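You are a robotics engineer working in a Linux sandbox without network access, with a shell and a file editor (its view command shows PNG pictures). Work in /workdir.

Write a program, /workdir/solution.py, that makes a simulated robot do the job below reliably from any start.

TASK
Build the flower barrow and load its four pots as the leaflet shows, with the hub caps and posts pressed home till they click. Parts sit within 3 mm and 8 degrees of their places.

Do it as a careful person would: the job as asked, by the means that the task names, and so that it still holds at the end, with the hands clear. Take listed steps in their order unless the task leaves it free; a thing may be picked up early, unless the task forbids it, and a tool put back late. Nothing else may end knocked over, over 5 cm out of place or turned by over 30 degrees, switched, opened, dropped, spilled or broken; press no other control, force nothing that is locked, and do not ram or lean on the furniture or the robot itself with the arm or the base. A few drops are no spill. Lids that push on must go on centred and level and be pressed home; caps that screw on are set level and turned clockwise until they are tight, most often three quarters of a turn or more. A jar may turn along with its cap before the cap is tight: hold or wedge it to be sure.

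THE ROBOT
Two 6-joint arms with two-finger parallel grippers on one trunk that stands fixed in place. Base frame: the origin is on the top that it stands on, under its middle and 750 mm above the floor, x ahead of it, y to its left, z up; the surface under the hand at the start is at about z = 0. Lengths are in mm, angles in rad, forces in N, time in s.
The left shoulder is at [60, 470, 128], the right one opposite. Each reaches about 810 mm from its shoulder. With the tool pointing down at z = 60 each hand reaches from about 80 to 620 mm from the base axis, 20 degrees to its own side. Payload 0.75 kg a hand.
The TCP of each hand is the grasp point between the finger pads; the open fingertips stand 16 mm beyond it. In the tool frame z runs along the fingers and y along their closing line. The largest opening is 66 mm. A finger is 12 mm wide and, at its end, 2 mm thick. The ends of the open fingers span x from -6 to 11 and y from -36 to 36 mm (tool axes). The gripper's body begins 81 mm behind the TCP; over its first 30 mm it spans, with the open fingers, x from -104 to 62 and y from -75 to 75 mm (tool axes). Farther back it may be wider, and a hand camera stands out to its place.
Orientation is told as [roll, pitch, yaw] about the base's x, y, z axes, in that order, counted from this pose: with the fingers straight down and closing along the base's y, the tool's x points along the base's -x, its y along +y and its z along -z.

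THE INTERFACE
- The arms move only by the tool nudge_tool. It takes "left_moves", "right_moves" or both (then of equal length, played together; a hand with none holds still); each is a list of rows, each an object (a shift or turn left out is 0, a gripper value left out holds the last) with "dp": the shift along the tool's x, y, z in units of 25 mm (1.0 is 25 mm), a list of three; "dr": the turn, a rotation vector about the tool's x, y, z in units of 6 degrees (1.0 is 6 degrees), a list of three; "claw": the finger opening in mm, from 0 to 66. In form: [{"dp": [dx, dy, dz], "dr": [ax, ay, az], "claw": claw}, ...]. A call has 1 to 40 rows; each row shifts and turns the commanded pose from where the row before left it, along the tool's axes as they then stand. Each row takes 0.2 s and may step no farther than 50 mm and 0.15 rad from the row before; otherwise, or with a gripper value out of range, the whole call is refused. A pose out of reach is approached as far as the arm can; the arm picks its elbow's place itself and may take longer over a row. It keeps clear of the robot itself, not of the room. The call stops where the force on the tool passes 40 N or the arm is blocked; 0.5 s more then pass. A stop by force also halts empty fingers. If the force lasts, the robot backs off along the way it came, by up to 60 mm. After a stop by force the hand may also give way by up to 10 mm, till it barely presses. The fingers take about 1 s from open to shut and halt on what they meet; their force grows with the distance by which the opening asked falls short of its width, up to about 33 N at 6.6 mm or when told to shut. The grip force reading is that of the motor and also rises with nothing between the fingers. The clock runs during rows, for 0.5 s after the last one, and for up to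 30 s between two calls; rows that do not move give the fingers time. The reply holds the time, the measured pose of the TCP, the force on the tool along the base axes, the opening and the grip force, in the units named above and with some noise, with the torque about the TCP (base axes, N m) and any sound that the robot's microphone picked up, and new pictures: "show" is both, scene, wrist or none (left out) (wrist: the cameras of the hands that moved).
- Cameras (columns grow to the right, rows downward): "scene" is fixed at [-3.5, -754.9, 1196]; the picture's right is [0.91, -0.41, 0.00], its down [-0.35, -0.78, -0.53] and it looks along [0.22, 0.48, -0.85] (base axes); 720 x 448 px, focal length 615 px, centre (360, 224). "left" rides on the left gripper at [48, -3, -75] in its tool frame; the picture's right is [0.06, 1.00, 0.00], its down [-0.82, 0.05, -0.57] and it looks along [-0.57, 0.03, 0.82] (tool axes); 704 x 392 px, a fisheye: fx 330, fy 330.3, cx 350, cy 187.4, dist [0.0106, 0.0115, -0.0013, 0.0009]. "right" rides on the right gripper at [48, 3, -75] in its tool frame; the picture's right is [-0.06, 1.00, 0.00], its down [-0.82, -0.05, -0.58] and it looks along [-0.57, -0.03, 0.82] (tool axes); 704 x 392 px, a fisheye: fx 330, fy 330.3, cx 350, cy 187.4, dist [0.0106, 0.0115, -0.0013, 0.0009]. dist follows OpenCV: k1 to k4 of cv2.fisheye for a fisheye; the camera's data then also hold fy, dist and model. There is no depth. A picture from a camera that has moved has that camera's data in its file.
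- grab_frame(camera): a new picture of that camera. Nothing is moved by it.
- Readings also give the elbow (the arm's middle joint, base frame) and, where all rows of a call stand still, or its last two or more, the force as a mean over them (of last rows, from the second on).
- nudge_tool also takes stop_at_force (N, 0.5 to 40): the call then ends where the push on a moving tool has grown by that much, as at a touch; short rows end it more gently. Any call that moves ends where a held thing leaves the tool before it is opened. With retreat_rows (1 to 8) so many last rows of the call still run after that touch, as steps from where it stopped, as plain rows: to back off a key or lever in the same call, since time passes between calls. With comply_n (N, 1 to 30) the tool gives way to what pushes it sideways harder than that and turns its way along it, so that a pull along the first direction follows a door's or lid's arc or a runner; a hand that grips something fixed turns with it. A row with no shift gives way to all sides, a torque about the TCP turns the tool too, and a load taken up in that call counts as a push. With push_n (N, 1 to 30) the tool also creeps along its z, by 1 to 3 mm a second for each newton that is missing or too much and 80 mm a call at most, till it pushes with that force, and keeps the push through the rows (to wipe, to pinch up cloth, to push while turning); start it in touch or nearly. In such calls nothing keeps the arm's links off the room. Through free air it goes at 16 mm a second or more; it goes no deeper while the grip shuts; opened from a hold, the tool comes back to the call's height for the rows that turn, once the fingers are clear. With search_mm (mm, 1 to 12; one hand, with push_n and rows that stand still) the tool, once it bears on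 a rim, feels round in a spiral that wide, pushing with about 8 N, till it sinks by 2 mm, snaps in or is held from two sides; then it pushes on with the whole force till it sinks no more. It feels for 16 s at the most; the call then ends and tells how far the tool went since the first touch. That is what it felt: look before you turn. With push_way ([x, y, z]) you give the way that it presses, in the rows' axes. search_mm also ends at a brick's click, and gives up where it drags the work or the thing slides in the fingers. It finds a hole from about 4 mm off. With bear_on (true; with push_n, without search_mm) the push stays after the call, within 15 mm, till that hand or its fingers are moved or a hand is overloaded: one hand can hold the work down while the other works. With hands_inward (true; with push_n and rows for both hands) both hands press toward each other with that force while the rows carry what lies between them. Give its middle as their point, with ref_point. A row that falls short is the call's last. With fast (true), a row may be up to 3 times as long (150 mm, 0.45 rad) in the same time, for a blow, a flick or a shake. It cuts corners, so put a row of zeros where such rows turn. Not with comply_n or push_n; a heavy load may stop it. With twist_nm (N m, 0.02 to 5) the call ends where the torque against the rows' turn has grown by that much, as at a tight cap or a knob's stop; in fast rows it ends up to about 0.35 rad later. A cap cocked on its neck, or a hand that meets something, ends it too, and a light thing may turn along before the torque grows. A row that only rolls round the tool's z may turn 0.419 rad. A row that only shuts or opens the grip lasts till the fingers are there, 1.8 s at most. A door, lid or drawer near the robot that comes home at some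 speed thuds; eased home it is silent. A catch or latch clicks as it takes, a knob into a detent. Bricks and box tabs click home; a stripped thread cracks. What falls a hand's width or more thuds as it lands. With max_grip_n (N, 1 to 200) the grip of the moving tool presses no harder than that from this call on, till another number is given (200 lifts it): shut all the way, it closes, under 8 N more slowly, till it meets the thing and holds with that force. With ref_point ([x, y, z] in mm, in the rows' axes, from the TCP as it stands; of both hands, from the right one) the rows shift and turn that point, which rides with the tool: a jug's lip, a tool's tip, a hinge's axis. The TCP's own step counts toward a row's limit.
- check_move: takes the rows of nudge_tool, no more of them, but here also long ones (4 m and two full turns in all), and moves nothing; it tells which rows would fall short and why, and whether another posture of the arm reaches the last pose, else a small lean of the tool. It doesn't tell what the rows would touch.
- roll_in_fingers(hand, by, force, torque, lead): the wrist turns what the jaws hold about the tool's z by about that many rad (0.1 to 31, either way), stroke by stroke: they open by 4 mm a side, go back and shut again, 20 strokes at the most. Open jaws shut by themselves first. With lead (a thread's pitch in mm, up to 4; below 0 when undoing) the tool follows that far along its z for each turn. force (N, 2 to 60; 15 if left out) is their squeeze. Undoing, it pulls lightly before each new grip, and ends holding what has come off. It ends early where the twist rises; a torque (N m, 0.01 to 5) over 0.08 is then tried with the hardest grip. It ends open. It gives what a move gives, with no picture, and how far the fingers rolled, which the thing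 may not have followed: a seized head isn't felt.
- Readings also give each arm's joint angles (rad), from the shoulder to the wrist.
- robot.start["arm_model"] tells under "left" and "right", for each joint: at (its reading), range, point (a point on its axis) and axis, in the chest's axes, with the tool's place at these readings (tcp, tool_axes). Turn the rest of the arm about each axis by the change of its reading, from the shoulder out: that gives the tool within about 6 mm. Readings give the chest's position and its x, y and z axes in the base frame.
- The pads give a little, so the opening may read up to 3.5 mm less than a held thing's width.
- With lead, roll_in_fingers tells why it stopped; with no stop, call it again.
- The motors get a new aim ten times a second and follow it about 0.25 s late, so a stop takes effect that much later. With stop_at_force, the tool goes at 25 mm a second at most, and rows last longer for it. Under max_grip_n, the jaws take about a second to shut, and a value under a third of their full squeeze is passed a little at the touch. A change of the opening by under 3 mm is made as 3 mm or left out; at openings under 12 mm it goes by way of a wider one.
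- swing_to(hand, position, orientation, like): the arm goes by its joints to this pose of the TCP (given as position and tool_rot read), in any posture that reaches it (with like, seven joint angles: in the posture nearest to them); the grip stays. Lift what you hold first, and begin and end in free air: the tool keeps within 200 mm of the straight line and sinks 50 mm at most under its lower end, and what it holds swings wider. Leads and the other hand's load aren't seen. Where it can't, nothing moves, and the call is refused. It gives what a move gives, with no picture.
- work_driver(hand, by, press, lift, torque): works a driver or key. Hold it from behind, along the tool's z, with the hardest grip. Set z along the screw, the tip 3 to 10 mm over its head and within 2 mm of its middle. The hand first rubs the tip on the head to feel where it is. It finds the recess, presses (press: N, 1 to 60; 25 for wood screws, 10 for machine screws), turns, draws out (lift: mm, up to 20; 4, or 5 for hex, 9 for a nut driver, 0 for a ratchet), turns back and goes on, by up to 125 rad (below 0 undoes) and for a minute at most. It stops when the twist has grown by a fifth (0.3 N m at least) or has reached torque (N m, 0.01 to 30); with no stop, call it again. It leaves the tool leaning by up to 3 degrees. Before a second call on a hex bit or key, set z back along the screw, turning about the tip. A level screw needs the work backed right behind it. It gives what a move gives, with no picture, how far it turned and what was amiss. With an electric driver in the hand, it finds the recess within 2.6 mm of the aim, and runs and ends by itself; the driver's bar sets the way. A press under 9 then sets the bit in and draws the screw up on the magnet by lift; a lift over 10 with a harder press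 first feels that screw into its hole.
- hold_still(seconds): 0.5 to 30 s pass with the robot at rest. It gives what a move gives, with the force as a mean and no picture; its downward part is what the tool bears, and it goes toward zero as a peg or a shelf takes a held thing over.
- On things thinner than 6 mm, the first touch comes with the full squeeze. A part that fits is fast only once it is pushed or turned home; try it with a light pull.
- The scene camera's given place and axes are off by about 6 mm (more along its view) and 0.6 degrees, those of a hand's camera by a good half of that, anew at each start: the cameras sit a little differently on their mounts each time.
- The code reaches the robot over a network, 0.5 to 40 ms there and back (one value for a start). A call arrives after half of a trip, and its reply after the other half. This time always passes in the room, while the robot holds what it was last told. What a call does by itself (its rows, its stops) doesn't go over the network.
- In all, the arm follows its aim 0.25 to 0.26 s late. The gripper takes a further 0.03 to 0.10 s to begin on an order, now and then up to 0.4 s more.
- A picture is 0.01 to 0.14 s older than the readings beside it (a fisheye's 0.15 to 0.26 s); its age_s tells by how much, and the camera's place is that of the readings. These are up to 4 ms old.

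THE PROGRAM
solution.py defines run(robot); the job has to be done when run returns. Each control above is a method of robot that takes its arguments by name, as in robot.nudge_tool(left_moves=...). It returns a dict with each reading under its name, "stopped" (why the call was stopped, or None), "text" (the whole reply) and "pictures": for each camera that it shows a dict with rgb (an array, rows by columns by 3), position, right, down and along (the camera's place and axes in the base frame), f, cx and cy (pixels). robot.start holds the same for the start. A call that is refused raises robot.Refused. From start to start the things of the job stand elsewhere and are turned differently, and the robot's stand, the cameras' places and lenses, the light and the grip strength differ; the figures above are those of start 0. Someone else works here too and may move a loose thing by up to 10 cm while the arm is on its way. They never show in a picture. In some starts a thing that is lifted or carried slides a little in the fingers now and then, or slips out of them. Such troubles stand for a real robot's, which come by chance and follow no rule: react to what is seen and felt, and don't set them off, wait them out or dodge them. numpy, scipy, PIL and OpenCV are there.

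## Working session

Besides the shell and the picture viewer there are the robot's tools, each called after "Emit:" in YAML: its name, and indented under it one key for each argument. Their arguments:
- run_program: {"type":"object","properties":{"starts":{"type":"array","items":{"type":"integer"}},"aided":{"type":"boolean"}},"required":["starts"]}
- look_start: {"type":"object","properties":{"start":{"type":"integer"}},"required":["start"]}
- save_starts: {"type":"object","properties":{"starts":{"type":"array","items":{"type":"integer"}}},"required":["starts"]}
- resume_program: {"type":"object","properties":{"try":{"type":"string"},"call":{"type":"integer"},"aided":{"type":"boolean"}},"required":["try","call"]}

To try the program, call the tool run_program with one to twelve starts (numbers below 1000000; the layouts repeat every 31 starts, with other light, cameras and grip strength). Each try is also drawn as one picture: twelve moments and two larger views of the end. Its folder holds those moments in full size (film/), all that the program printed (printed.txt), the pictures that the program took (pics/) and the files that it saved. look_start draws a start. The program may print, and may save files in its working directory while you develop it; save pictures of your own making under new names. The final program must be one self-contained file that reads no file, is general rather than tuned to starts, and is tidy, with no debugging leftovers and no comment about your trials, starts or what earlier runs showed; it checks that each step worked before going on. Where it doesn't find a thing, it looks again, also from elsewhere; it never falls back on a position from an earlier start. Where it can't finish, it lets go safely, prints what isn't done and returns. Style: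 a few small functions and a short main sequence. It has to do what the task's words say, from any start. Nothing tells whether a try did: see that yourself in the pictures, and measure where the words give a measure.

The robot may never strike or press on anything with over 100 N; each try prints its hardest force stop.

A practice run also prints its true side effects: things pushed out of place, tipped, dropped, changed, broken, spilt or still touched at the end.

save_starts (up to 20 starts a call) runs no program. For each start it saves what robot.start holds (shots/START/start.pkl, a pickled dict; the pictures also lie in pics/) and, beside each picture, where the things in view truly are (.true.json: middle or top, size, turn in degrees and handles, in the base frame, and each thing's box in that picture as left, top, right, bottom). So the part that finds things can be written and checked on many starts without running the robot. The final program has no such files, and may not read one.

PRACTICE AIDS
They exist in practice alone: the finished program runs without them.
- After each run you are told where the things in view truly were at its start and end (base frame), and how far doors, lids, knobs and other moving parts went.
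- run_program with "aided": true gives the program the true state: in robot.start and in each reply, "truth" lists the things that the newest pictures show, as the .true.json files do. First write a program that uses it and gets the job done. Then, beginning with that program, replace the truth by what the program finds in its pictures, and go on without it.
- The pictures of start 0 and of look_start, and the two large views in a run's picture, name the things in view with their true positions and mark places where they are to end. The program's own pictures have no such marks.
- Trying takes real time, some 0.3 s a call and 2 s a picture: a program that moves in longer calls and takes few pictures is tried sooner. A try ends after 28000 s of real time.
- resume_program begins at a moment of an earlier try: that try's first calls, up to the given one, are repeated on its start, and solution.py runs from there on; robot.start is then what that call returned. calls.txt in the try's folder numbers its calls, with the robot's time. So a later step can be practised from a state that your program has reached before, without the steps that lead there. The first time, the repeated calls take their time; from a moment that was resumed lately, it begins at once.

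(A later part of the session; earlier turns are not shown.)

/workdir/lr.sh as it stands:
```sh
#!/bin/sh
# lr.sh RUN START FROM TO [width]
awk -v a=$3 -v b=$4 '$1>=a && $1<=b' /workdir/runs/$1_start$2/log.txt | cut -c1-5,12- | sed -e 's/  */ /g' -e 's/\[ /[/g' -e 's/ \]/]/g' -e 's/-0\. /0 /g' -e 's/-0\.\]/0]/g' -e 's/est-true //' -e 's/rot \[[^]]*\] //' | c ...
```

View /workdir/v/a.png

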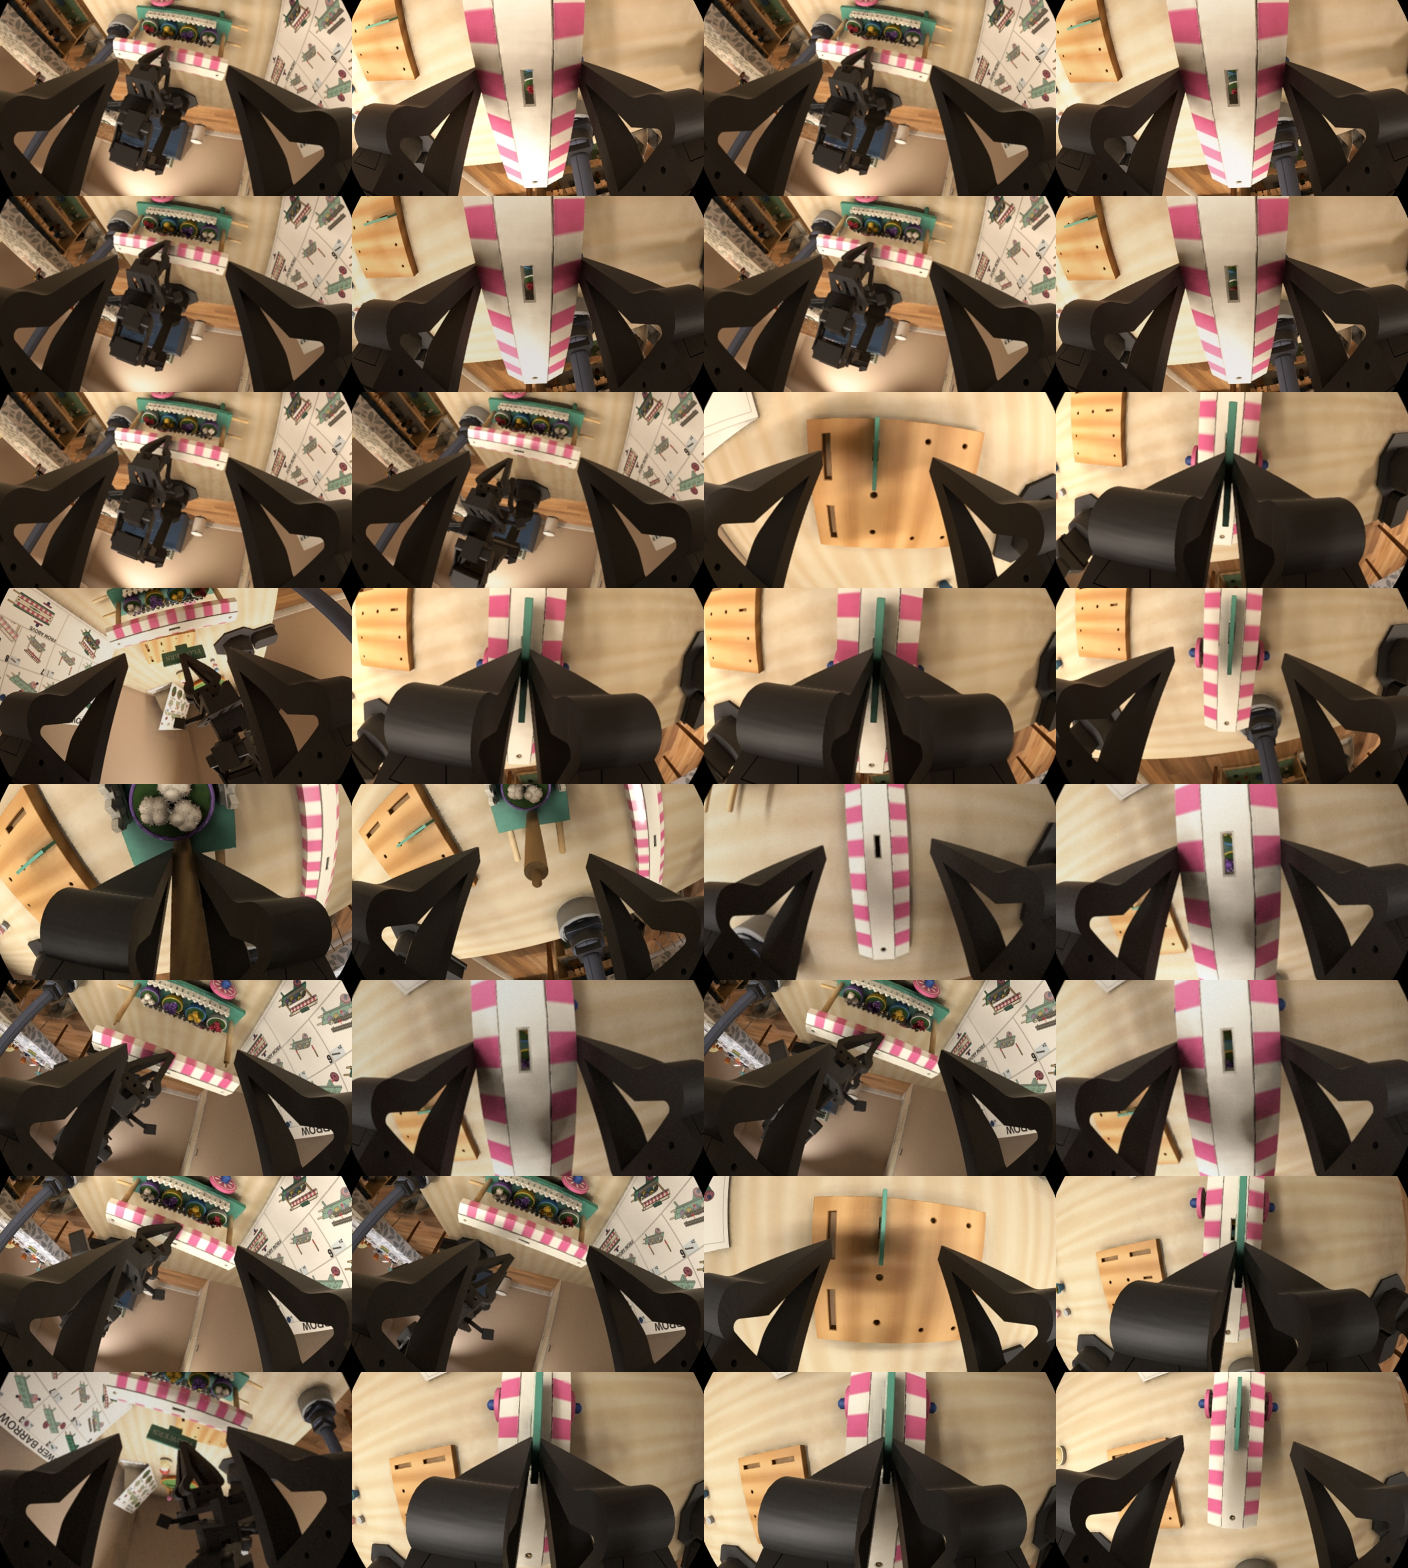

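```bash
cd /workdir; cp solution.py solution_028.py; cp -r src src_028
cat > ctx.py <<'E'
"""contact sheet of a run's own pictures: ctx.py RUN_START FROM TO"""
import glob,cv2,sys,numpy as np
r,s=sys.argv[1].split('_'); a,b=map(int,sys.argv[2:4]); step=int(sys.argv[4]) if len(sys.argv)>4 else 1
num=lambda f:int(f.split('/')[-1].split('_')[0])
fs=[f for f in sorted(glob.glob(f'/workdir/runs/{r}_start{s}/pics/*.png'),key=num) if a<=num(f)<=b][::step][:60]
ims=[]
for f in fs:
    im=cv2.resize(cv2.imread(f)[:330,112:592],(240,165),interpolation=cv2.INTER_AREA); cv2.putText(im,f.split('/')[-1][:5],(2,14),0,.5,(0,255,255),1); ims.append(im)
ims+=[ims[0]*0]*(-len(ims)%7)
cv2.imwrite('/workdir/v/a.png',np.vstack([np.hstack(ims[i:i+7]) for i in range(0,len(ims),7)])); print(len(fs))
E
cat runs/028_start205/pics/000_left.json | head -c 400; echo; for s in 200 201 202 203 204 205 206 207 208 209 210 211; do echo -n "$s: pics $(ls runs/028_start$s/pics/*.png | wc -l) "; awk '$4!="nudge_tool" && $4!="swing_to"' runs/028_start$s/calls.txt | head -3; awk '{d=$2-p; p=$2; if(d>14) printf "%d:%.0fs ",$1,d}' runs/028_start$s/calls.txt; echo; done | cut -c1-260; python ctx.py 028_205 200 520
```

```text
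{"position": [281.4, 127.0, 342.7], "right": [-0.0593, 0.9982, 0.0091], "down": [0.8214, 0.0436, 0.5687], "along": [0.5673, 0.0412, -0.8225], "f": 330.0, "cx": 350.0, "cy": 187.4, "fy": 330.3, "dist": [0.0106, 0.0115, -0.0013, 0.0009], "model": "fisheye", "age_s": 0.211}
200: pics 167 65:18s 
201: pics 136 59:17s 87:17s 
202: pics 128 56:14s 
203: pics 216 
204: pics 142 65:22s 
205: pics 161 60:20s 
206: pics 137 61:18s 
207: pics 155 65:17s 
208: pics 209 67:15s 
209: pics 132 66:19s 
210: pics 133 
211: pics 143 67:17s 
47
```

View /workdir/v/a.png

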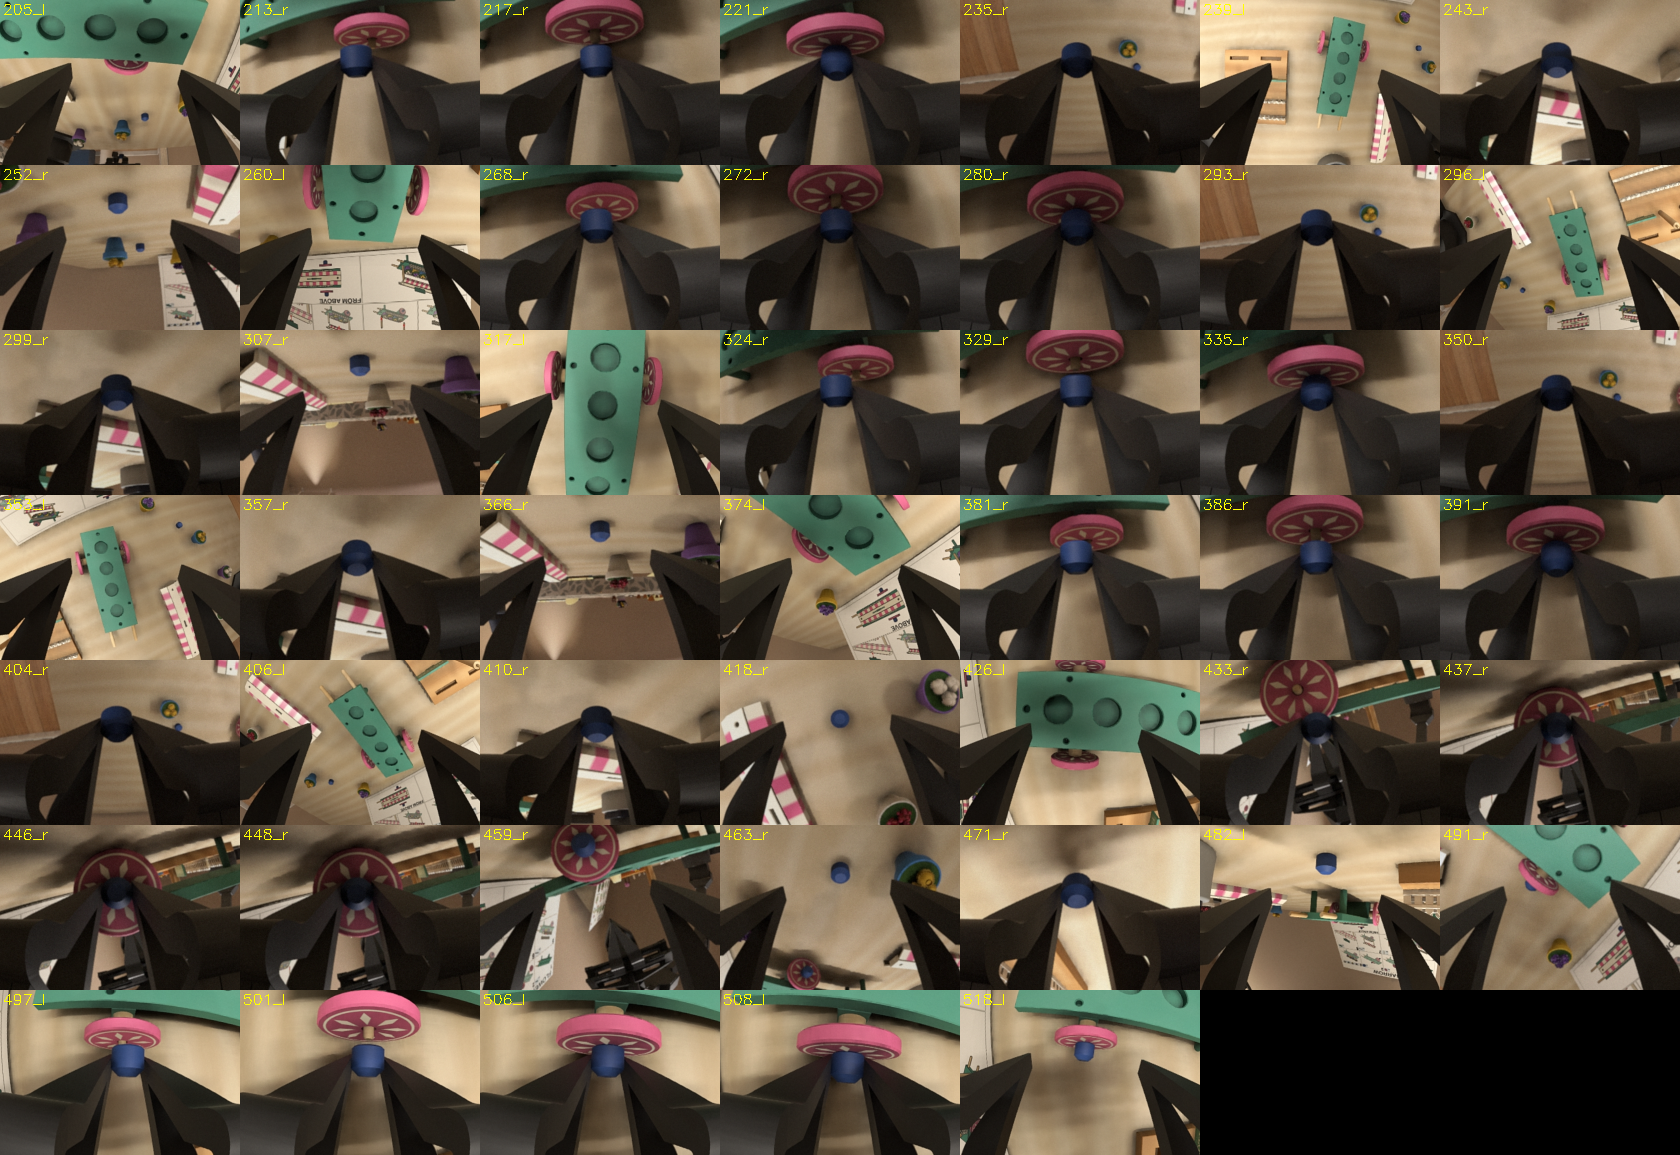

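```bash
cd /workdir; python ctx.py 028_203 0 2000 4; cp v/a.png v/b.png; python ctx.py 028_208 0 2000 4
```

```text
54
53
```

View /workdir/v/b.png

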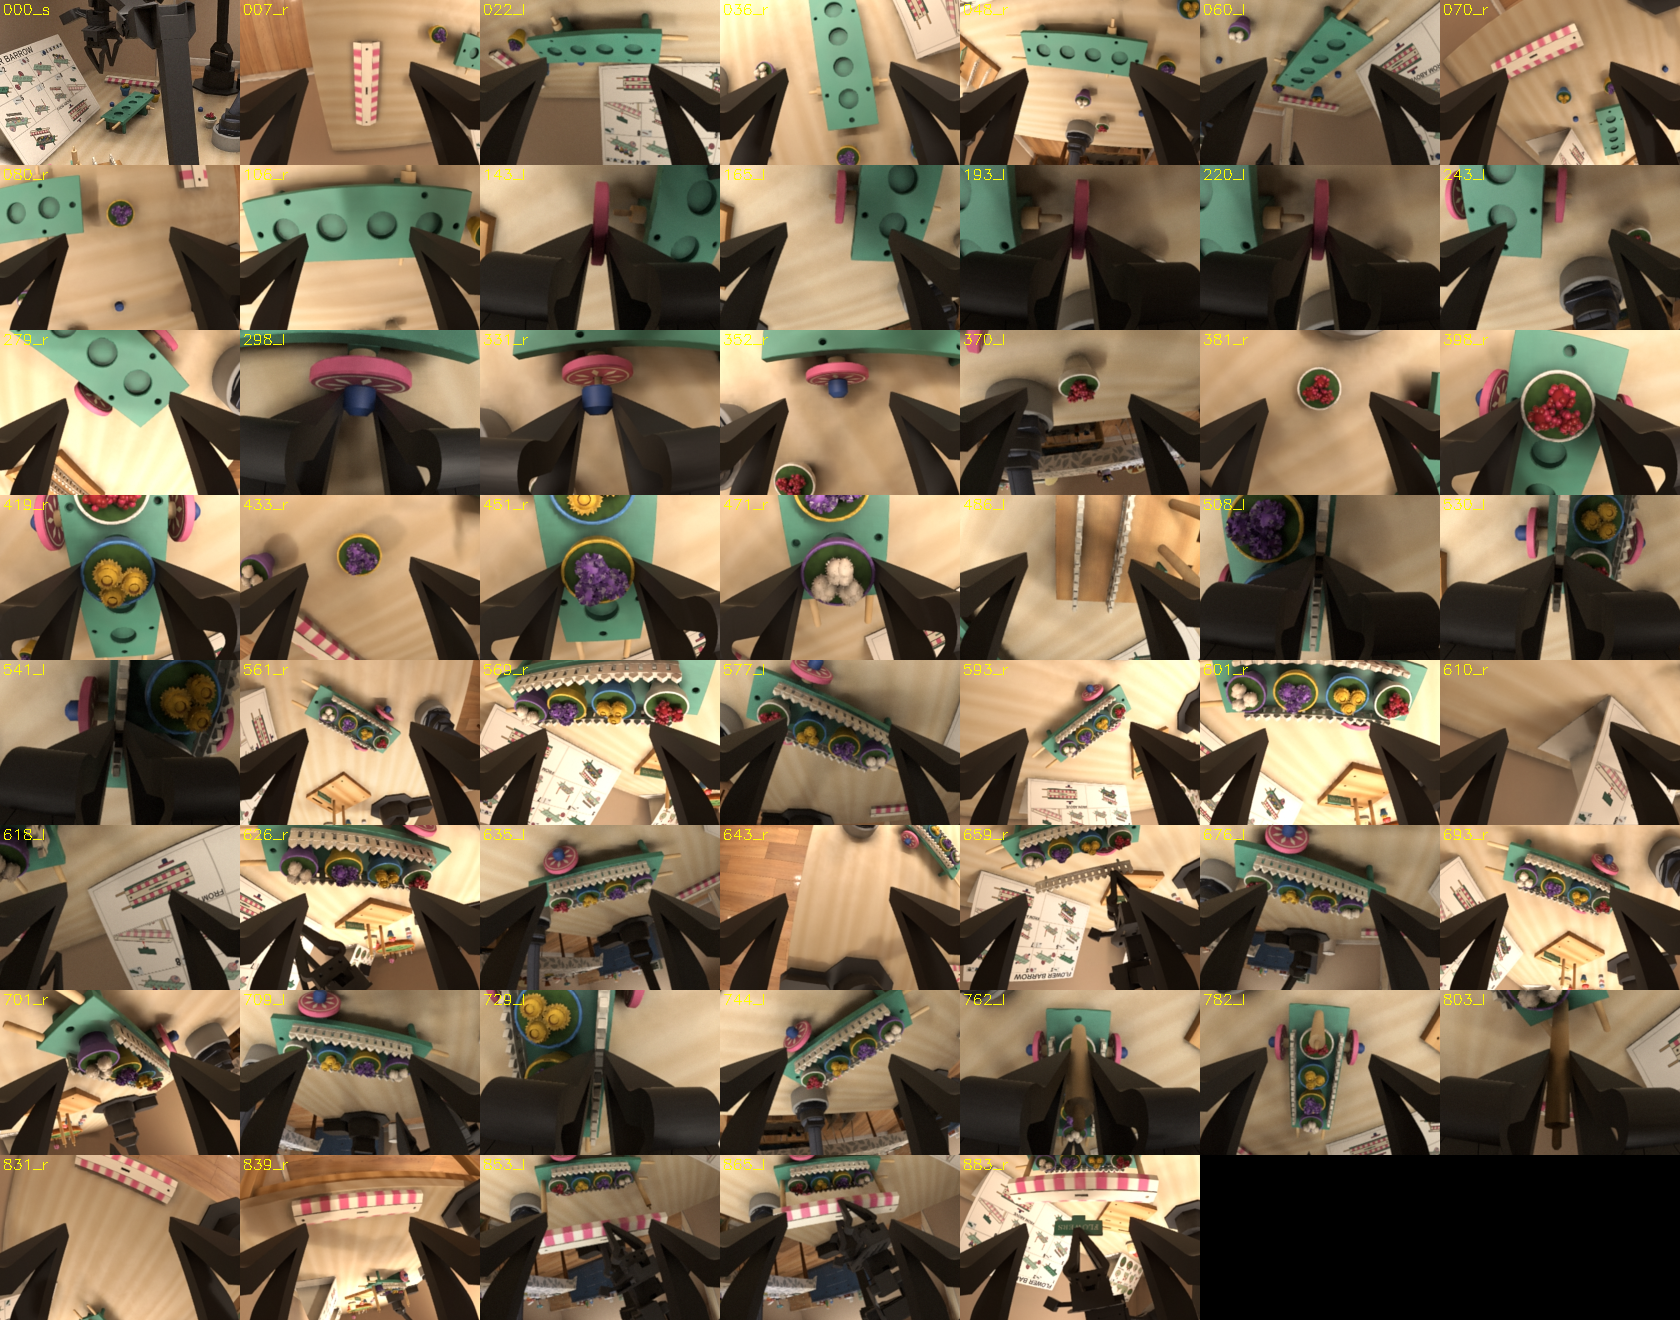

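View /workdir/v/a.png

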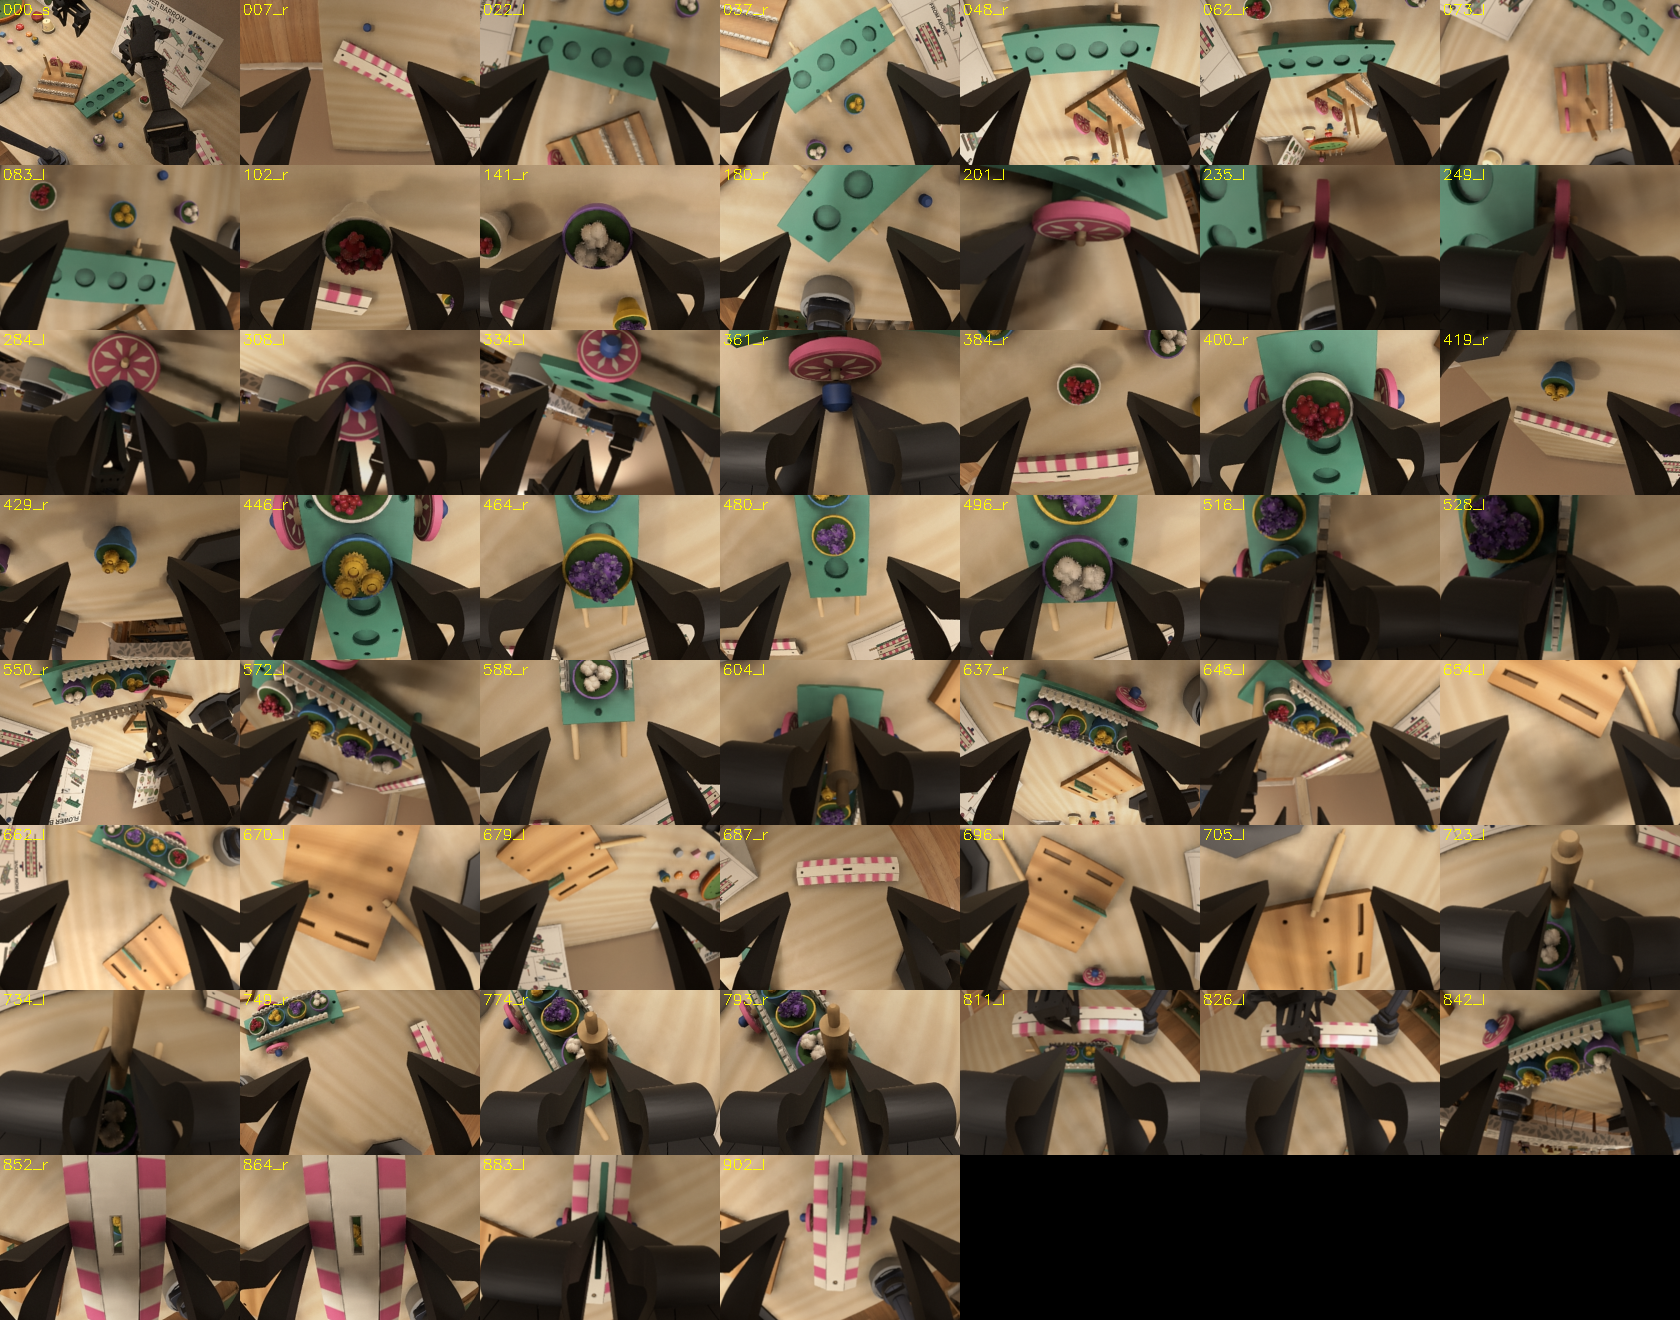

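```bash
cd /workdir; for a in "125 408 450" "128 445 480" "131 470 510"; do set -- $a; echo "== $a"; ./lr.sh 027 $1 $2 $3 150 | grep -v -E "relax|claw|look_at|LOOK|move |withdraw| look$|offsets \[.*mateF" | head -42; done
```

```text
== 125 408 450
 409 sight_load rail 2 q 0.62 n 73 moved [0. -0.1 0. 0.1 0 -0.2] [[-0.4 1.3 0.9] yaw -0.2 tilt 1.2/1]
 409 search body q 0.62 n 93 moved [-0.3 0. 0.6 -0.1 0 -0.1] [[-1.4 0.9 2.2] yaw -0.5 tilt 0.9/0]
 409 search body q 0.63 n 98 moved [0.2 0 0.3 0 0 0.] [[-1.3 0.8 2.5] yaw -0.4 tilt 0.9/0]
 409 -> look None offsets [0.2 0.8 11.2] [0.2 0.4 10.8]
 411 sight_load rail 2 q 0.57 n 68 moved [-0.1 -0.2 0. -0.1 0 -0.2] [[-0.4 1.2 -1.2] yaw 0.2 tilt 0.7/3]
 411 search body q 0.57 n 86 moved [-0.4 0.4 -0.1 -0.1 0 0.3] [[-0.3 0.5 2.4] yaw -1.1 tilt 0.8/0]
 411 search body q 0.58 n 88 moved [0 0. 0.1 0 0 0] [[-0.3 0.5 2.5] yaw -1.1 tilt 0.8/0]
 411 -> look None offsets [-1.7 -1.2 0.4] [-1.7 0.5 1.8]
 411 -> peck True offsets [-1.7 -1.2 0.4] [-1.7 0.5 1.8]
 411 push_home False
 412 PUSH l 4 moved [-0.2 0.7 -0.4] F [-0.2 -1.9 2.8]
 413 sight_load rail 2 q 0.55 n 65 moved [0 -0.2 0. -0.4 0 -0.4] [[-0.8 0.9 -1.8] yaw -0.2 tilt 0.5/3]
 413 search body q 0.57 n 85 moved [0.2 0.5 0.2 0.2 0.1 0.4] [[0.2 -0.1 2.7] yaw 0.3 tilt 0.9/0]
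 413 search body q 0.53 n 80 moved [0.1 0.2 -0.1 0.1 0. 0.1] [[0.5 0 2.6] yaw 0.4 tilt 0.9/0]
 413 -> look None offsets [-2.6 -2.5 -0.6] [-2.5 1.3 1.1]
 413 -> push_home None offsets [-2.6 -2.5 -0.6] [-2.5 1.3 1.1]
 418 home left
 420 search body q 0.67 n 323 moved [-1.1 0.6 -1.3 0.2 0.1 0.1] [[-0.1 1.1 1.3] yaw 0.6 tilt 1.1/0]
 420 sight_rail True moved [3.3 0 7.6 0 -1.5 0.] [[1.1 0 4.7] yaw -0.1 tilt 1.3/3]
 422 search body q 0.72 n 392 moved [-0.4 -0.6 -1. -0.8 0.5 0.1] [[-0.3 1. 0.1] yaw 0.7 tilt 0.2/0]
 422 sight_rail True moved [-0.9 0 -2. 0. -2. 0.] [[0.5 0.9 1.2] yaw 0.1 tilt 2.7/3]
 424 search body q 0.62 n 322 moved [0.1 0.2 0.5 0.2 -0.1 -0.2] [[-0.2 1. 0.6] yaw 0.5 tilt 0.4/0]
 424 sight_rail True moved [-0.5 0. 0. 0 0.5 0.] [[0.2 1. 1.8] yaw -0.1 tilt 2.3/3]
 424 -> home False offsets [-0.2 -2.5 8.4] [0 1.2 3.2]
 424 TROUBLE the rail 2 isn't home
 424 recover
 430 survey body,rail 2
 432 find body
 432 search body q 0.67 n 377 moved [-0.5 -0.9 0 0. 0. 0.] [[-1.1 0.5 0.6] yaw 0.5 tilt 0.4/0]
 432 detect body q 0.68 [227.1 -7.3 0.] on [[-1.2 0.4 0.] yaw 0.5 tilt 0.0/0]
 434 detect body q 0.67 [227.4 -6.9 0] on [[-0.9 0.9 0] yaw 0.5 tilt 0.0/0]
 434 examine body
 442 -> examined q 0.60 [227.7 -6.9 0] [[-0.6 0.9 0] yaw 0.5 tilt 0.0/0] 247/0.60/t0 246/0.60/t0 last -118/0.44/t0
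 442 -> found [227.7 -6.9 0] [[-0.6 0.9 0] yaw 0.5 tilt 0.0/0]
 442 find rail 2
 442 search rail 2 q 0.63 n 217 moved [-0.1 -1.3 0.3 0.2 0.1 0.5] [[-0.9 0.1 1.2] yaw 0.4 tilt 2.1/3]
 442 detect rail 2 q 0.61 [244.9 19.5 54.7] on body [[1.1 0.4 -4.1] yaw 1.5 tilt 2.0/3]
 444 detect rail 2 q 0.49 [245.3 22.4 55.] on body [[1.3 3.1 -3.8] yaw 0.6 tilt 2.2/3]
 444 -> LOST [244.2 19.9 59.8] [[-0.1 1.1 1.] yaw -0.1 tilt 2.3/3]
 446 find rail 2
 446 search rail 2 q 0.85 n 176 moved [-0.2 -0.5 0.6 0.9 0.1 0.5] [[-0.6 0.7 1.6] yaw 0.4 tilt 2.3/3]
 446 -> found [243.7 19.6 60.4] [[-0.6 0.7 1.6] yaw 0.4 tilt 2.3/3]
== 128 445 480
 448 sight_load rail 1 q 0.64 n 132 moved [-0.1 0. 0. 0. 0. -0.1] [[-4.4 -1.6 -1.2] yaw -0.6 tilt 1.5/0]
 448 search body q 0.86 n 94 moved [-0.9 2. -0.2 0. 0.1 0.] [[-5.2 -0.6 -0.8] yaw -0.5 tilt 0.8/0]
 448 -> look None offsets [0 0.4 -0.2] [0 0.7 -0.3]
 448 -> peck True offsets [0 0.4 -0.2] [0 0.7 -0.3]
 448 push_home False
 449 PUSH l 4 moved [-0.8 1.5 0.2] F [0. -0.2 7.1]
 450 sight_load rail 1 q 0.70 n 147 moved [0 0. 0. 0.1 0. 0] [[-5.3 -1. -1.] yaw -0.7 tilt 2.0/1]
 450 search body q 0.85 n 86 moved [-0.9 1.6 0. 0. 0.1 -0.1] [[-5. -1.1 -0.8] yaw -0.6 tilt 0.8/0]
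 450 -> look None offsets [0. 0.5 0.] [0. 0.7 -0.2]
 450 -> push_home None offsets [0. 0.5 0.] [0. 0.7 -0.2]
 455 home left
 457 search body q 0.75 n 313 moved [1.3 0.4 0.2 -0.7 -0.7 -0.1] [[-4.1 -0.4 -0.3] yaw -0.7 tilt 0.4/0]
 457 sight_rail True moved [0.4 0 4. 0. -2. 0.] [[-4.7 0 3.7] yaw -0.9 tilt 2.8/0]
 459 search body q 0.71 n 433 moved [0.4 -1.6 0.5 0 0. 0.4] [[-3.6 -1.9 0.2] yaw -0.4 tilt 0.4/0]
 459 sight_rail True moved [-16.9 0. -11.8 0. -6. 0.] [[-21.2 -1.3 -8.4] yaw -0.6 tilt 8.6/0]
 461 search body q 0.60 n 276 moved [0.5 1.6 0.7 0.2 -0.2 -0.7] [[-3.3 -0.6 1.] yaw -1.1 tilt 0.7/0]
 461 sight_rail True moved [-0.2 0. 8.6 0. 5.5 0] [[-22.1 0.2 0.7] yaw -1.2 tilt 3.5/0]
 461 -> home False offsets [-17.2 0.4 3.] [-17. 0.7 -2.9]
 461 TROUBLE the rail 1 isn't home
 461 recover
 469 survey body,rail 1
 471 find body
 471 search body q 0.68 n 411 moved [0 -0.9 0 0 0. 0.2] [[-3.3 -1.4 1.] yaw -0.9 tilt 0.7/0]
 471 detect body q 0.69 [233.6 -17. 0] on [[-3.4 -1.2 0] yaw -0.7 tilt 0.0/0]
 473 detect body q 0.00 [233.6 -17. 0] on [[-3.4 -1.2 0] yaw -0.7 tilt 0.0/0]
 473 -> LOST [234. -16.1 0.8] [[-3.3 -0.6 1.] yaw -1.1 tilt 0.7/0]
 473 find rail 1
 473 search rail 1 q 0.54 n 207 moved [-0.3 -0.7 -1.6 -2.9 3. 0.6] [[-21.8 -0.1 -1.] yaw -0.6 tilt 1.5/0]
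 473 detect rail 1 q 0.60 [232.9 -48.9 54.] on body [[-4.2 -0.6 0.2] yaw -1.1 tilt 1.9/0]
 475 detect rail 1 q 0.53 [232.8 -48.5 55.3] on body [[-4.1 -0.4 1.5] yaw 0.1 tilt 1.1/0]
 475 -> found [232.8 -48.5 55.3] [[-4.1 -0.4 1.5] yaw 0.1 tilt 1.1/0]
 477 find body
 477 search body q 0.68 n 376 moved [0.1 -0.2 0 0. 0. 0.2] [[-3.2 -0.8 1.] yaw -0.9 tilt 0.7/0]
 477 detect body q 0.00 [234. -16.1 0.8] on [[-3.3 -0.6 1.] yaw -1.1 tilt 0.7/0]
 477 -> LOST [234. -16.1 0.8] [[-3.3 -0.6 1.] yaw -1.1 tilt 0.7/0]
 479 find body
 479 search body q 0.63 n 197 moved [-0.6 -0.7 0. 0. 0. 0.4] [[-3.8 -1.2 1.] yaw -0.7 tilt 0.7/0]
 479 detect body q 0.00 [234. -16.1 0.8] on [[-3.3 -0.6 1.] yaw -1.1 tilt 0.7/0]
 479 -> LOST [234. -16.1 0.8] [[-3.3 -0.6 1.] yaw -1.1 tilt 0.7/0]
== 131 470 510
 472 sight_load rail 2 q 0.61 n 73 moved [0. 0.2 0. 0. 0. -0.3] [[-2.3 0. -0.6] yaw -0.6 tilt 0.7/2]
 472 search body q 0.62 n 63 moved [-0.2 0 0.5 0.1 0.1 0.] [[-1.8 -0.6 0.5] yaw 0.7 tilt 0.6/0]
 472 search body q 0.63 n 65 moved [-0.1 0.1 0.2 0. 0. -0.1] [[-1.9 -0.6 0.7] yaw 0.7 tilt 0.6/0]
 472 -> look None offsets [0.6 -0.5 10.5] [0.6 0.1 10.]
 474 sight_load rail 2 q 0.57 n 67 moved [0 0.1 0. -0.5 0. -0.4] [[-1.9 0.2 -0.3] yaw -0.9 tilt 0.9/3]
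 474 search body q 0.56 n 52 moved [0.8 1.2 -0.2 0 0.1 0.5] [[-1.5 0 0.5] yaw 0.1 tilt 0.6/0]
 474 search body q 0.73 n 69 moved [0.4 -0.1 -1. 0. 0. 0.] [[-1.1 0 -0.5] yaw 0.2 tilt 0.6/0]
 474 -> look None offsets [-0.4 -0.2 1.] [-0.4 2.2 0.3]
 474 -> peck True offsets [-0.4 -0.2 1.] [-0.4 2.2 0.3]
 474 push_home False
 475 PUSH l 4 moved [-0.1 0. -0.1] F [0. -0.7 5.1]
 476 sight_load rail 2 q 0.57 n 69 moved [0. 0 0. -0.1 0 0.] [[-2. 0.2 -0.4] yaw -0.8 tilt 1.0/3]
 476 search body q 0.65 n 62 moved [0.1 0.1 -0.1 0.1 0 0] [[-1.1 0.1 -0.5] yaw 0.1 tilt 0.7/0]
 476 -> look None offsets [-0.5 -0.2 0.9] [-0.5 2.1 0.3]
 476 -> push_home None offsets [-0.5 -0.2 0.9] [-0.5 2.1 0.3]
 481 home left
 483 search body q 0.73 n 348 moved [-0.8 0.6 0.5 -0.6 0.2 -0.2] [[-2. 0.6 0] yaw -0.1 tilt 0.0/0]
 483 sight_rail True moved [3.5 0. 0.4 0 1. 0] [[0.8 2.3 1.1] yaw -1.1 tilt 0.7/0]
 485 search body q 0.72 n 409 moved [0.1 0.9 0.3 0. 0.2 -0.1] [[-2. 1.5 0.2] yaw -0.2 tilt 0.2/0]
 485 sight_rail True moved [-2.5 0 0.5 0. 0.5 0] [[-1.4 2.6 2.] yaw -1.2 tilt 1.3/0]
 487 search body q 0.75 n 392 moved [-0.1 -0.5 -0.3 -0.2 -0.2 0.1] [[-2.1 1.1 0] yaw -0.1 tilt 0.2/0]
 487 sight_rail True moved [0.5 0. 0. 0 0 0] [[-1.3 2.4 1.6] yaw -1.1 tilt 1.1/0]
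 487 -> home False offsets [0.8 -0.2 0.2] [0.9 2.1 2.8]
 487 TROUBLE the rail 2 isn't home
 487 recover
 493 survey body,rail 2
 495 find body
 495 search body q 0.70 n 364 moved [0.1 -1.3 0 0 0. -0.2] [[-1.7 -0.2 0] yaw -0.3 tilt 0.2/0]
 495 detect body q 0.68 [206.1 -14.8 0] on [[-1.7 -0.1 0] yaw -0.3 tilt 0.0/0]
 497 detect body q 0.66 [204.9 -13.5 0.] on [[-2.9 1.2 0.] yaw -0.2 tilt 0.0/0]
 497 examine body
 505 -> examined q 0.64 [206.6 -13. 0] [[-1.2 1.8 0] yaw 0.0 tilt 0.0/0] 365/0.64/t0 362/0.64/t0 last -127/0.44/t0
 505 -> found [206.6 -13. 0] [[-1.2 1.8 0] yaw 0.0 tilt 0.0/0]
 505 find rail 2
 505 search rail 2 q 0.56 n 108 moved [0.8 0.8 0.6 1.6 0. -0.1] [[0.2 3.7 2.2] yaw -1.0 tilt 2.1/0]
 505 detect rail 2 q 0.62 [198.2 16.9 52.9] on body [[-0.8 1. -0.9] yaw -0.7 tilt 1.0/0]
 507 detect rail 2 q 0.57 [198. 17.6 53.8] on body [[-1.2 1.7 0] yaw 1.5 tilt 1.9/0]
 507 -> found [198. 17.6 53.8] [[-1.2 1.7 0] yaw 1.5 tilt 1.9/0]
 507 === JOB rail 2 real 1318s cpu 48s
 507 do_job rail 2
 507 home
 509 search body q 0.69 n 425 moved [-0.7 0.6 0 0.4 0. -0.1] [[-2. 1.9 -0.1] yaw -0.1 tilt 0.4/0]
```

```bash
cd /workdir; cat src/fa_seeing.py | sed -n 1,125p | cut -c1-170; cat src/c_vision.py | sed -n 55,149p | cut -c1-170
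```

```text
# ---------------------------------------------------------------- looking

ROUGH = (12, 12, 2, 1, 1, 6)
ASKEW = (12, 12, 12, 15, 15, 10)
LYING = (10, 10, 0.1, 0.03, 0.03, 8)
LOOSE = (6, 6, 1.5, 0.6, 0.6, 4)
SHOVED = (6, 6, 1, 0.1, 0.1, 4)
NUDGED = (2, 2, 0.7, 0.15, 0.15, 1)
SEATED = (2, 2, 2, 3, 3, 3)
HELD = (1.5, 0.4, 1.5, 1.5, 4, 1)
END_ON = (0.1, 0.4, 0.1, 1.5, 0.1, 1)
SIDE_ON = (5, 0.2, 2, 0.5, 4, 0.2)
WATCHED = (4, 4, 3, 0.6, 0.6, 0.6)
WATCHED_BASE = (6, 6, 4, 0.6, 0.6, 4)


def calibrate_mount(arm):
    """Finds where the camera truly sits, from the open fingers in its picture."""
    view = arm.look()
    fit = Fit(view, fingers_shape(arm.width), arm.pose, (6, 6, 6, 0.2, 0.2, 0.2), Shape(), (30, 22, 16, 12, 8, 5, 3, 2, 2))
    arm.mount = inverse(fit.pose) @ view.pose


def vantage(target, distance, course, tilt, side):
    """The tool's pose from which the camera has a target in the free part of its picture."""
    facing = shift(*target) @ spin("z", course) @ spin("y", -tilt) @ spin("x", side)
    return facing @ DOWN @ shift(0.34 * distance - 48, 0, 75 - 0.94 * distance)


def viewpoints(cell, arm, targets, distances, tilts, clearance=35):
    """Random tool poses, within reach and clear of everything, that look at these targets."""
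    room, hand = cell.room(arm), cell.laden_hand(arm)
    for target in targets:
        tool = vantage(target, *cell.dice.uniform(*zip(distances, (-180, 180), tilts, (-18, 18))))
        joints = arm.backward(tool)
        if comfort(joints) > 0.12 and foot_gap(tool) > 20 and room.gap(arm.balls(joints, hand)) > clearance:
            yield tool


def imagined(arm, tool, scenery):
    """The camera as it would be with the tool at this pose, and all that would block its sight."""
    lens = copy(arm.view)
    lens.pose = tool @ arm.mount
    return lens, copy(scenery).include(fingers_shape(arm.width), tool)


def look_at(cell, things, arms, distances=(150, 280), across=None, clearance=25):
    """Goes to where one of these hands sees the most of all these things, best along the way across; gives that hand."""
    middle, ways = np.mean([apply(t.pose, t.kind.balls[:, :3].mean(0)) for t in things if t.kind is not BODY or len(things) == 1], 0), []
    for arm in arms:
        sceneries = [cell.scenery([thing]).include(arm.mate.hand_shape(arm.mate.joints)) for thing in things]
        for tool in islice(viewpoints(cell, arm, [middle] * 600, distances, (-55, 35), clearance), 25):
            merit = 1 if across is None else (across @ unit((tool @ arm.mount)[:3, 3] - middle)) ** 2
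            for thing, scenery in zip(things, sceneries):
                lens, cover = imagined(arm, tool, scenery)
                merit *= len(Edges(lens, thing.kind.shape, thing.pose, cover).points) ** (1 if thing is things[0] else 0.5)
            ways.append((merit / (1 + norm(arm.backward(tool) - arm.joints) / 10), arm, tool))
    if not ways:
        raise NoWay(f"no hand can get a look at the {things[0].name}")
    _, arm, tool = max(ways, key=first)
    cell.travel(arm, tool)
    return arm


def best_fit(view, shape, guess, spread, cover, starts, axes):
    """Fits a shape near the guess and, while that isn't clearly right, from these ever wider groups of starts."""
    def fit(start, reaches):
        return Fit(view, shape, start, spread, cover, reaches, axes)

    merit = attrgetter("merit")
    best = max(fit(guess, (3, 2)), fit(guess, (8, 5, 3, 2)), key=merit)
    for enough, group in zip((0.7, 0.55), starts):
        if best.quality < enough and not best.hidden:
            wide = fit(max((fit(guess @ axes @ start @ inverse(axes), (12, 8, 5, 3)) for start in group), key=merit).pose, (3, 2))
            best = wide if wide.merit > 1.3 * best.merit else best
    return best


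def search(cell, view, thing, spread, doubt=0):
    """The best fit of a thing that may be this far from where it is expected; the spread is in level axes."""
    pace = 0.05 * apart(view.pose, thing.pose)
    steps = np.arange(-(doubt // pace), doubt // pace + 1) * pace
    starts = [[shift(x, y) @ spin("z", a) for x, y, a in product(steps, steps, turns)] for turns in ((0,), (-6, 6)) if doubt]
    axes = inverse(thing.pose) @ shift(*thing.pose[:3, 3])
    shape, cover = cell.figure(thing), cell.cover(view, cell.riders(thing))
    best = best_fit(view, shape, thing.pose, spread, cover, starts, axes)
    for side in SIDES * (shape.period > 0 and thing.parent is None):
        while (beside := Fit(view, shape, best.pose @ shift(side * shape.period), spread, cover, (3, 2), axes)).merit > 1.05 * best.merit:
            best = beside
    return best


def sight(cell, view, thing, spread, doubt=0, alone=False):
    """Corrects where a thing stands, along with what carries it unless alone; gives the fit."""
    fit = search(cell, view, thing, spread, doubt)
    if fit.good:
        moved = thing if alone else thing.root
        moved.put(fit.pose @ inverse(thing.pose) @ moved.pose, moved.parent)
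    return fit


def sight_load(cell, view, part, spread=HELD, slides=(4, 9)):
    """Corrects how a part lies in the fingers, where it may have slid and turned; gives the fit."""
    starts = [[shift(x, 0, z) @ spin("y", a) for x, z, a in product((-far, 0, far), (-far, 0, far), np.arange(-1, 1.1, 4 / far) * far * 3)]
              for far in slides]
    fit = best_fit(view, part.kind.shape, part.pose, spread, cell.cover(view, [part]), starts, inverse(part.local) @ shift(*PINCH))
    if fit.good:
        part.put(fit.pose, part.parent)
    return fit


def slopes_of(image):
    """How steeply an image changes along its rows and along its columns."""
    return np.dstack([norm(np.atleast_3d(cv2.Sobel(image, cv2.CV_32F, *way))) for way in ((1, 0), (0, 1))])


def sight_rail(cell, view, rail):
    """Corrects the pose of a rail, seen from the side, by its even face and sharp outline; tells whether it was seen."""
    eye = apply(inverse(rail.pose), view.pose[:3, 3])
    x, z = np.meshgrid(np.arange(-112, 112.1, 0.5), np.arange(-22, 38.1, 0.5))
    spots = np.dstack([x, np.full_like(x, 2.6 * np.sign(eye[1])), z])
    rays, depth = unit(spots - eye).reshape(-1, 3), norm(spots - eye)
    hit = rail.kind.shape.cast(eye, rays)[0].reshape(x.shape)
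    hidden = cell.cover(view, [rail]).cast(view.pose[:3, 3], rays @ rail.pose[:3, :3].T, 1)[0].reshape(x.shape) < depth
    shown = (view.shows(view.project(apply(rail.pose, spots))) & ~hidden)[..., None]

    def rays(self, pixels):
        flat = (pixels - self.centre) / self.focal
        angle = radius = norm(flat)[..., None] + 1e-9
        for _ in range(4):
            angle = angle * radius / self.bend(angle)
        return np.concatenate([flat / radius * np.sin(angle), np.cos(angle)], -1) @ self.pose[:3, :3].T

    def shows(self, pixels, margin=4):
        inside = (pixels > margin) & (pixels < np.array(self.rgb.shape[1::-1]) - margin)
        return inside.all(-1) & (norm(pixels - self.centre) < 339 - margin)


class Edges:
    """The edge points of a shape that a view should show, and the colours on either side of them."""

    def __init__(self, view, shape, pose, cover):
        self.view, eye = view, apply(inverse(pose), view.pose[:3, 3])
        points, tangents = shape.outline(eye)
        pixels, depth = view.project(apply(pose, points)), norm(points - eye)
        along = view.project(apply(pose, points + tangents / 2)) - pixels
        keep = np.flatnonzero(view.shows(pixels) & (norm(along) * depth / view.focal[0] > 0.12))
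        rays = unit(points[keep] - eye)
        keep = keep[(shape.cast(eye, rays, -0.25)[0] > depth[keep] - 0.5)
                    & (cover.cast(view.pose[:3, 3], rays @ pose[:3, :3].T, 0.8)[0] > depth[keep] - 1.5)]
        patches = np.c_[pixels[keep] // 3, (np.arctan2(*along[keep].T) + 0.5) % pi // 0.8]
        keep = keep[np.unique(patches, axis=0, return_index=True)[1]]
        self.points, self.along = points[keep], unit(along[keep])
        self.across = self.along[:, ::-1] * [1, -1]
        beside = [shape.cast(eye, view.rays(pixels[keep] + k * self.across) @ pose[:3, :3])[1] for k in (-1.8, 1.8, -3.8, 3.8)]
        self.sides = np.where(np.equal(beside[:2], beside[2:]), beside[:2], PLAIN)

    def pixels(self, pose):
        return self.view.project(apply(pose, self.points))

    def match(self, pose, reach):
        """Where the picture has an edge within reach of each point, and how well that suits."""
        steps, pixels = np.arange(-reach - 3, reach + 4.0), self.pixels(pose)
        lines = pixels[:, None] + steps[:, None] * self.across[:, None]
        profile = sum(sample(self.view.rgb, lines + k * self.along[:, None]) for k in (-1.2, 0, 1.2)) / 3
        rise = norm(profile[:, 2:] - profile[:, :-2])
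        inner, light = rise[:, 2:-2], (profile[:, 2:-4] + profile[:, 4:-2]).mean(2) / 2
        score = np.tanh(inner / (light + 25) / 0.3) * ((inner >= rise[:, 1:-3]) & (inner > rise[:, 3:-1]) & (inner > 5))
        for colour in set(self.sides.flat) - set(range(GREEN)):
            tint, sides = sample(self.view.tints[colour], lines) / 255, (np.s_[:-6], np.s_[6:])
            shaded = np.maximum(tint, sample(self.view.tints[DARK], lines) / 350) if colour == BLUE else tint
            for i in (0, 1):
                mine = self.sides[i] == colour
                score[mine] *= shaded[mine, sides[i]] * (1 - 0.85 * tint[mine, sides[1 - i]] * (self.sides[1 - i][mine, None] == 0))
        best, rows = (score * np.exp(-0.5 * (steps[3:-3] / (0.6 * reach + 0.5)) ** 2)).argmax(1), np.arange(len(score))
        a, b, c = (rise[rows, best + k] for k in (1, 2, 3))
        offset = steps[best + 3] + np.clip((a - c) / 2 / np.minimum(a - 2 * b + c, -1e-3), -0.6, 0.6)
        return pixels + offset[:, None] * self.across, score[rows, best] * (score[rows, best] > 0.08)


class Fit:
    """A shape's pose, fitted to a view's edges from a guess with a given spread (mm and degrees, in these axes).

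    Of the edge points in view, count is how many were matched and quality their share; balance is the count beyond half.
    """

    def __init__(self, view, shape, guess, spread, cover, reaches, axes=np.eye(4)):
        guess, axes = rigid(guess), rigid(axes)
        self.pose, self.good, self.hidden = guess, False, True
        self.quality = self.count = self.merit = self.balance = 0
        prior = np.diag(1 / (np.array(spread) * ([1] * 3 + [pi / 180] * 3)) ** 2)

        def moved(six):
            return self.pose @ axes @ twist(six) @ inverse(axes)

        for stage, reach in enumerate(reaches):
            if stage % 2 == 0:
                edges = Edges(view, shape, self.pose, cover)
            if len(edges.points) < 8:
                return
            found, weights = edges.match(self.pose, reach)

            def misfit(pose):
                return ((edges.pixels(pose) - found) * edges.across).sum(1)

            errors, sizes = misfit(self.pose), [0.05] * 3 + [5e-4] * 3
            slopes = np.column_stack([(misfit(moved(d)) - errors) / d.sum() for d in np.diag(sizes)])
            for narrowing in (2, 3.5, 5, 6.5):
                scale = max(0.5, reach / narrowing)
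                trust = weights / (1 + (errors / scale) ** 2) ** 1.5
                trust /= max(0.6, scale) ** 2 * max(1, trust.sum() / 60)
                pull = slopes.T @ (trust * errors) + prior @ untwist(inverse(guess @ axes) @ self.pose @ axes)
                self.pose = moved(-np.linalg.solve(slopes.T @ (slopes * trust[:, None]) + prior, pull))
                errors = misfit(self.pose)
        matched = (abs(errors) < 1) & (weights > 0)
        self.quality, self.count = matched.mean(), matched.sum()
        self.good, self.hidden = self.quality >= 0.5 and self.count >= 14, len(matched) < 24
        self.merit, self.balance = self.quality ** 2 * self.count, self.count - len(matched) / 2
```

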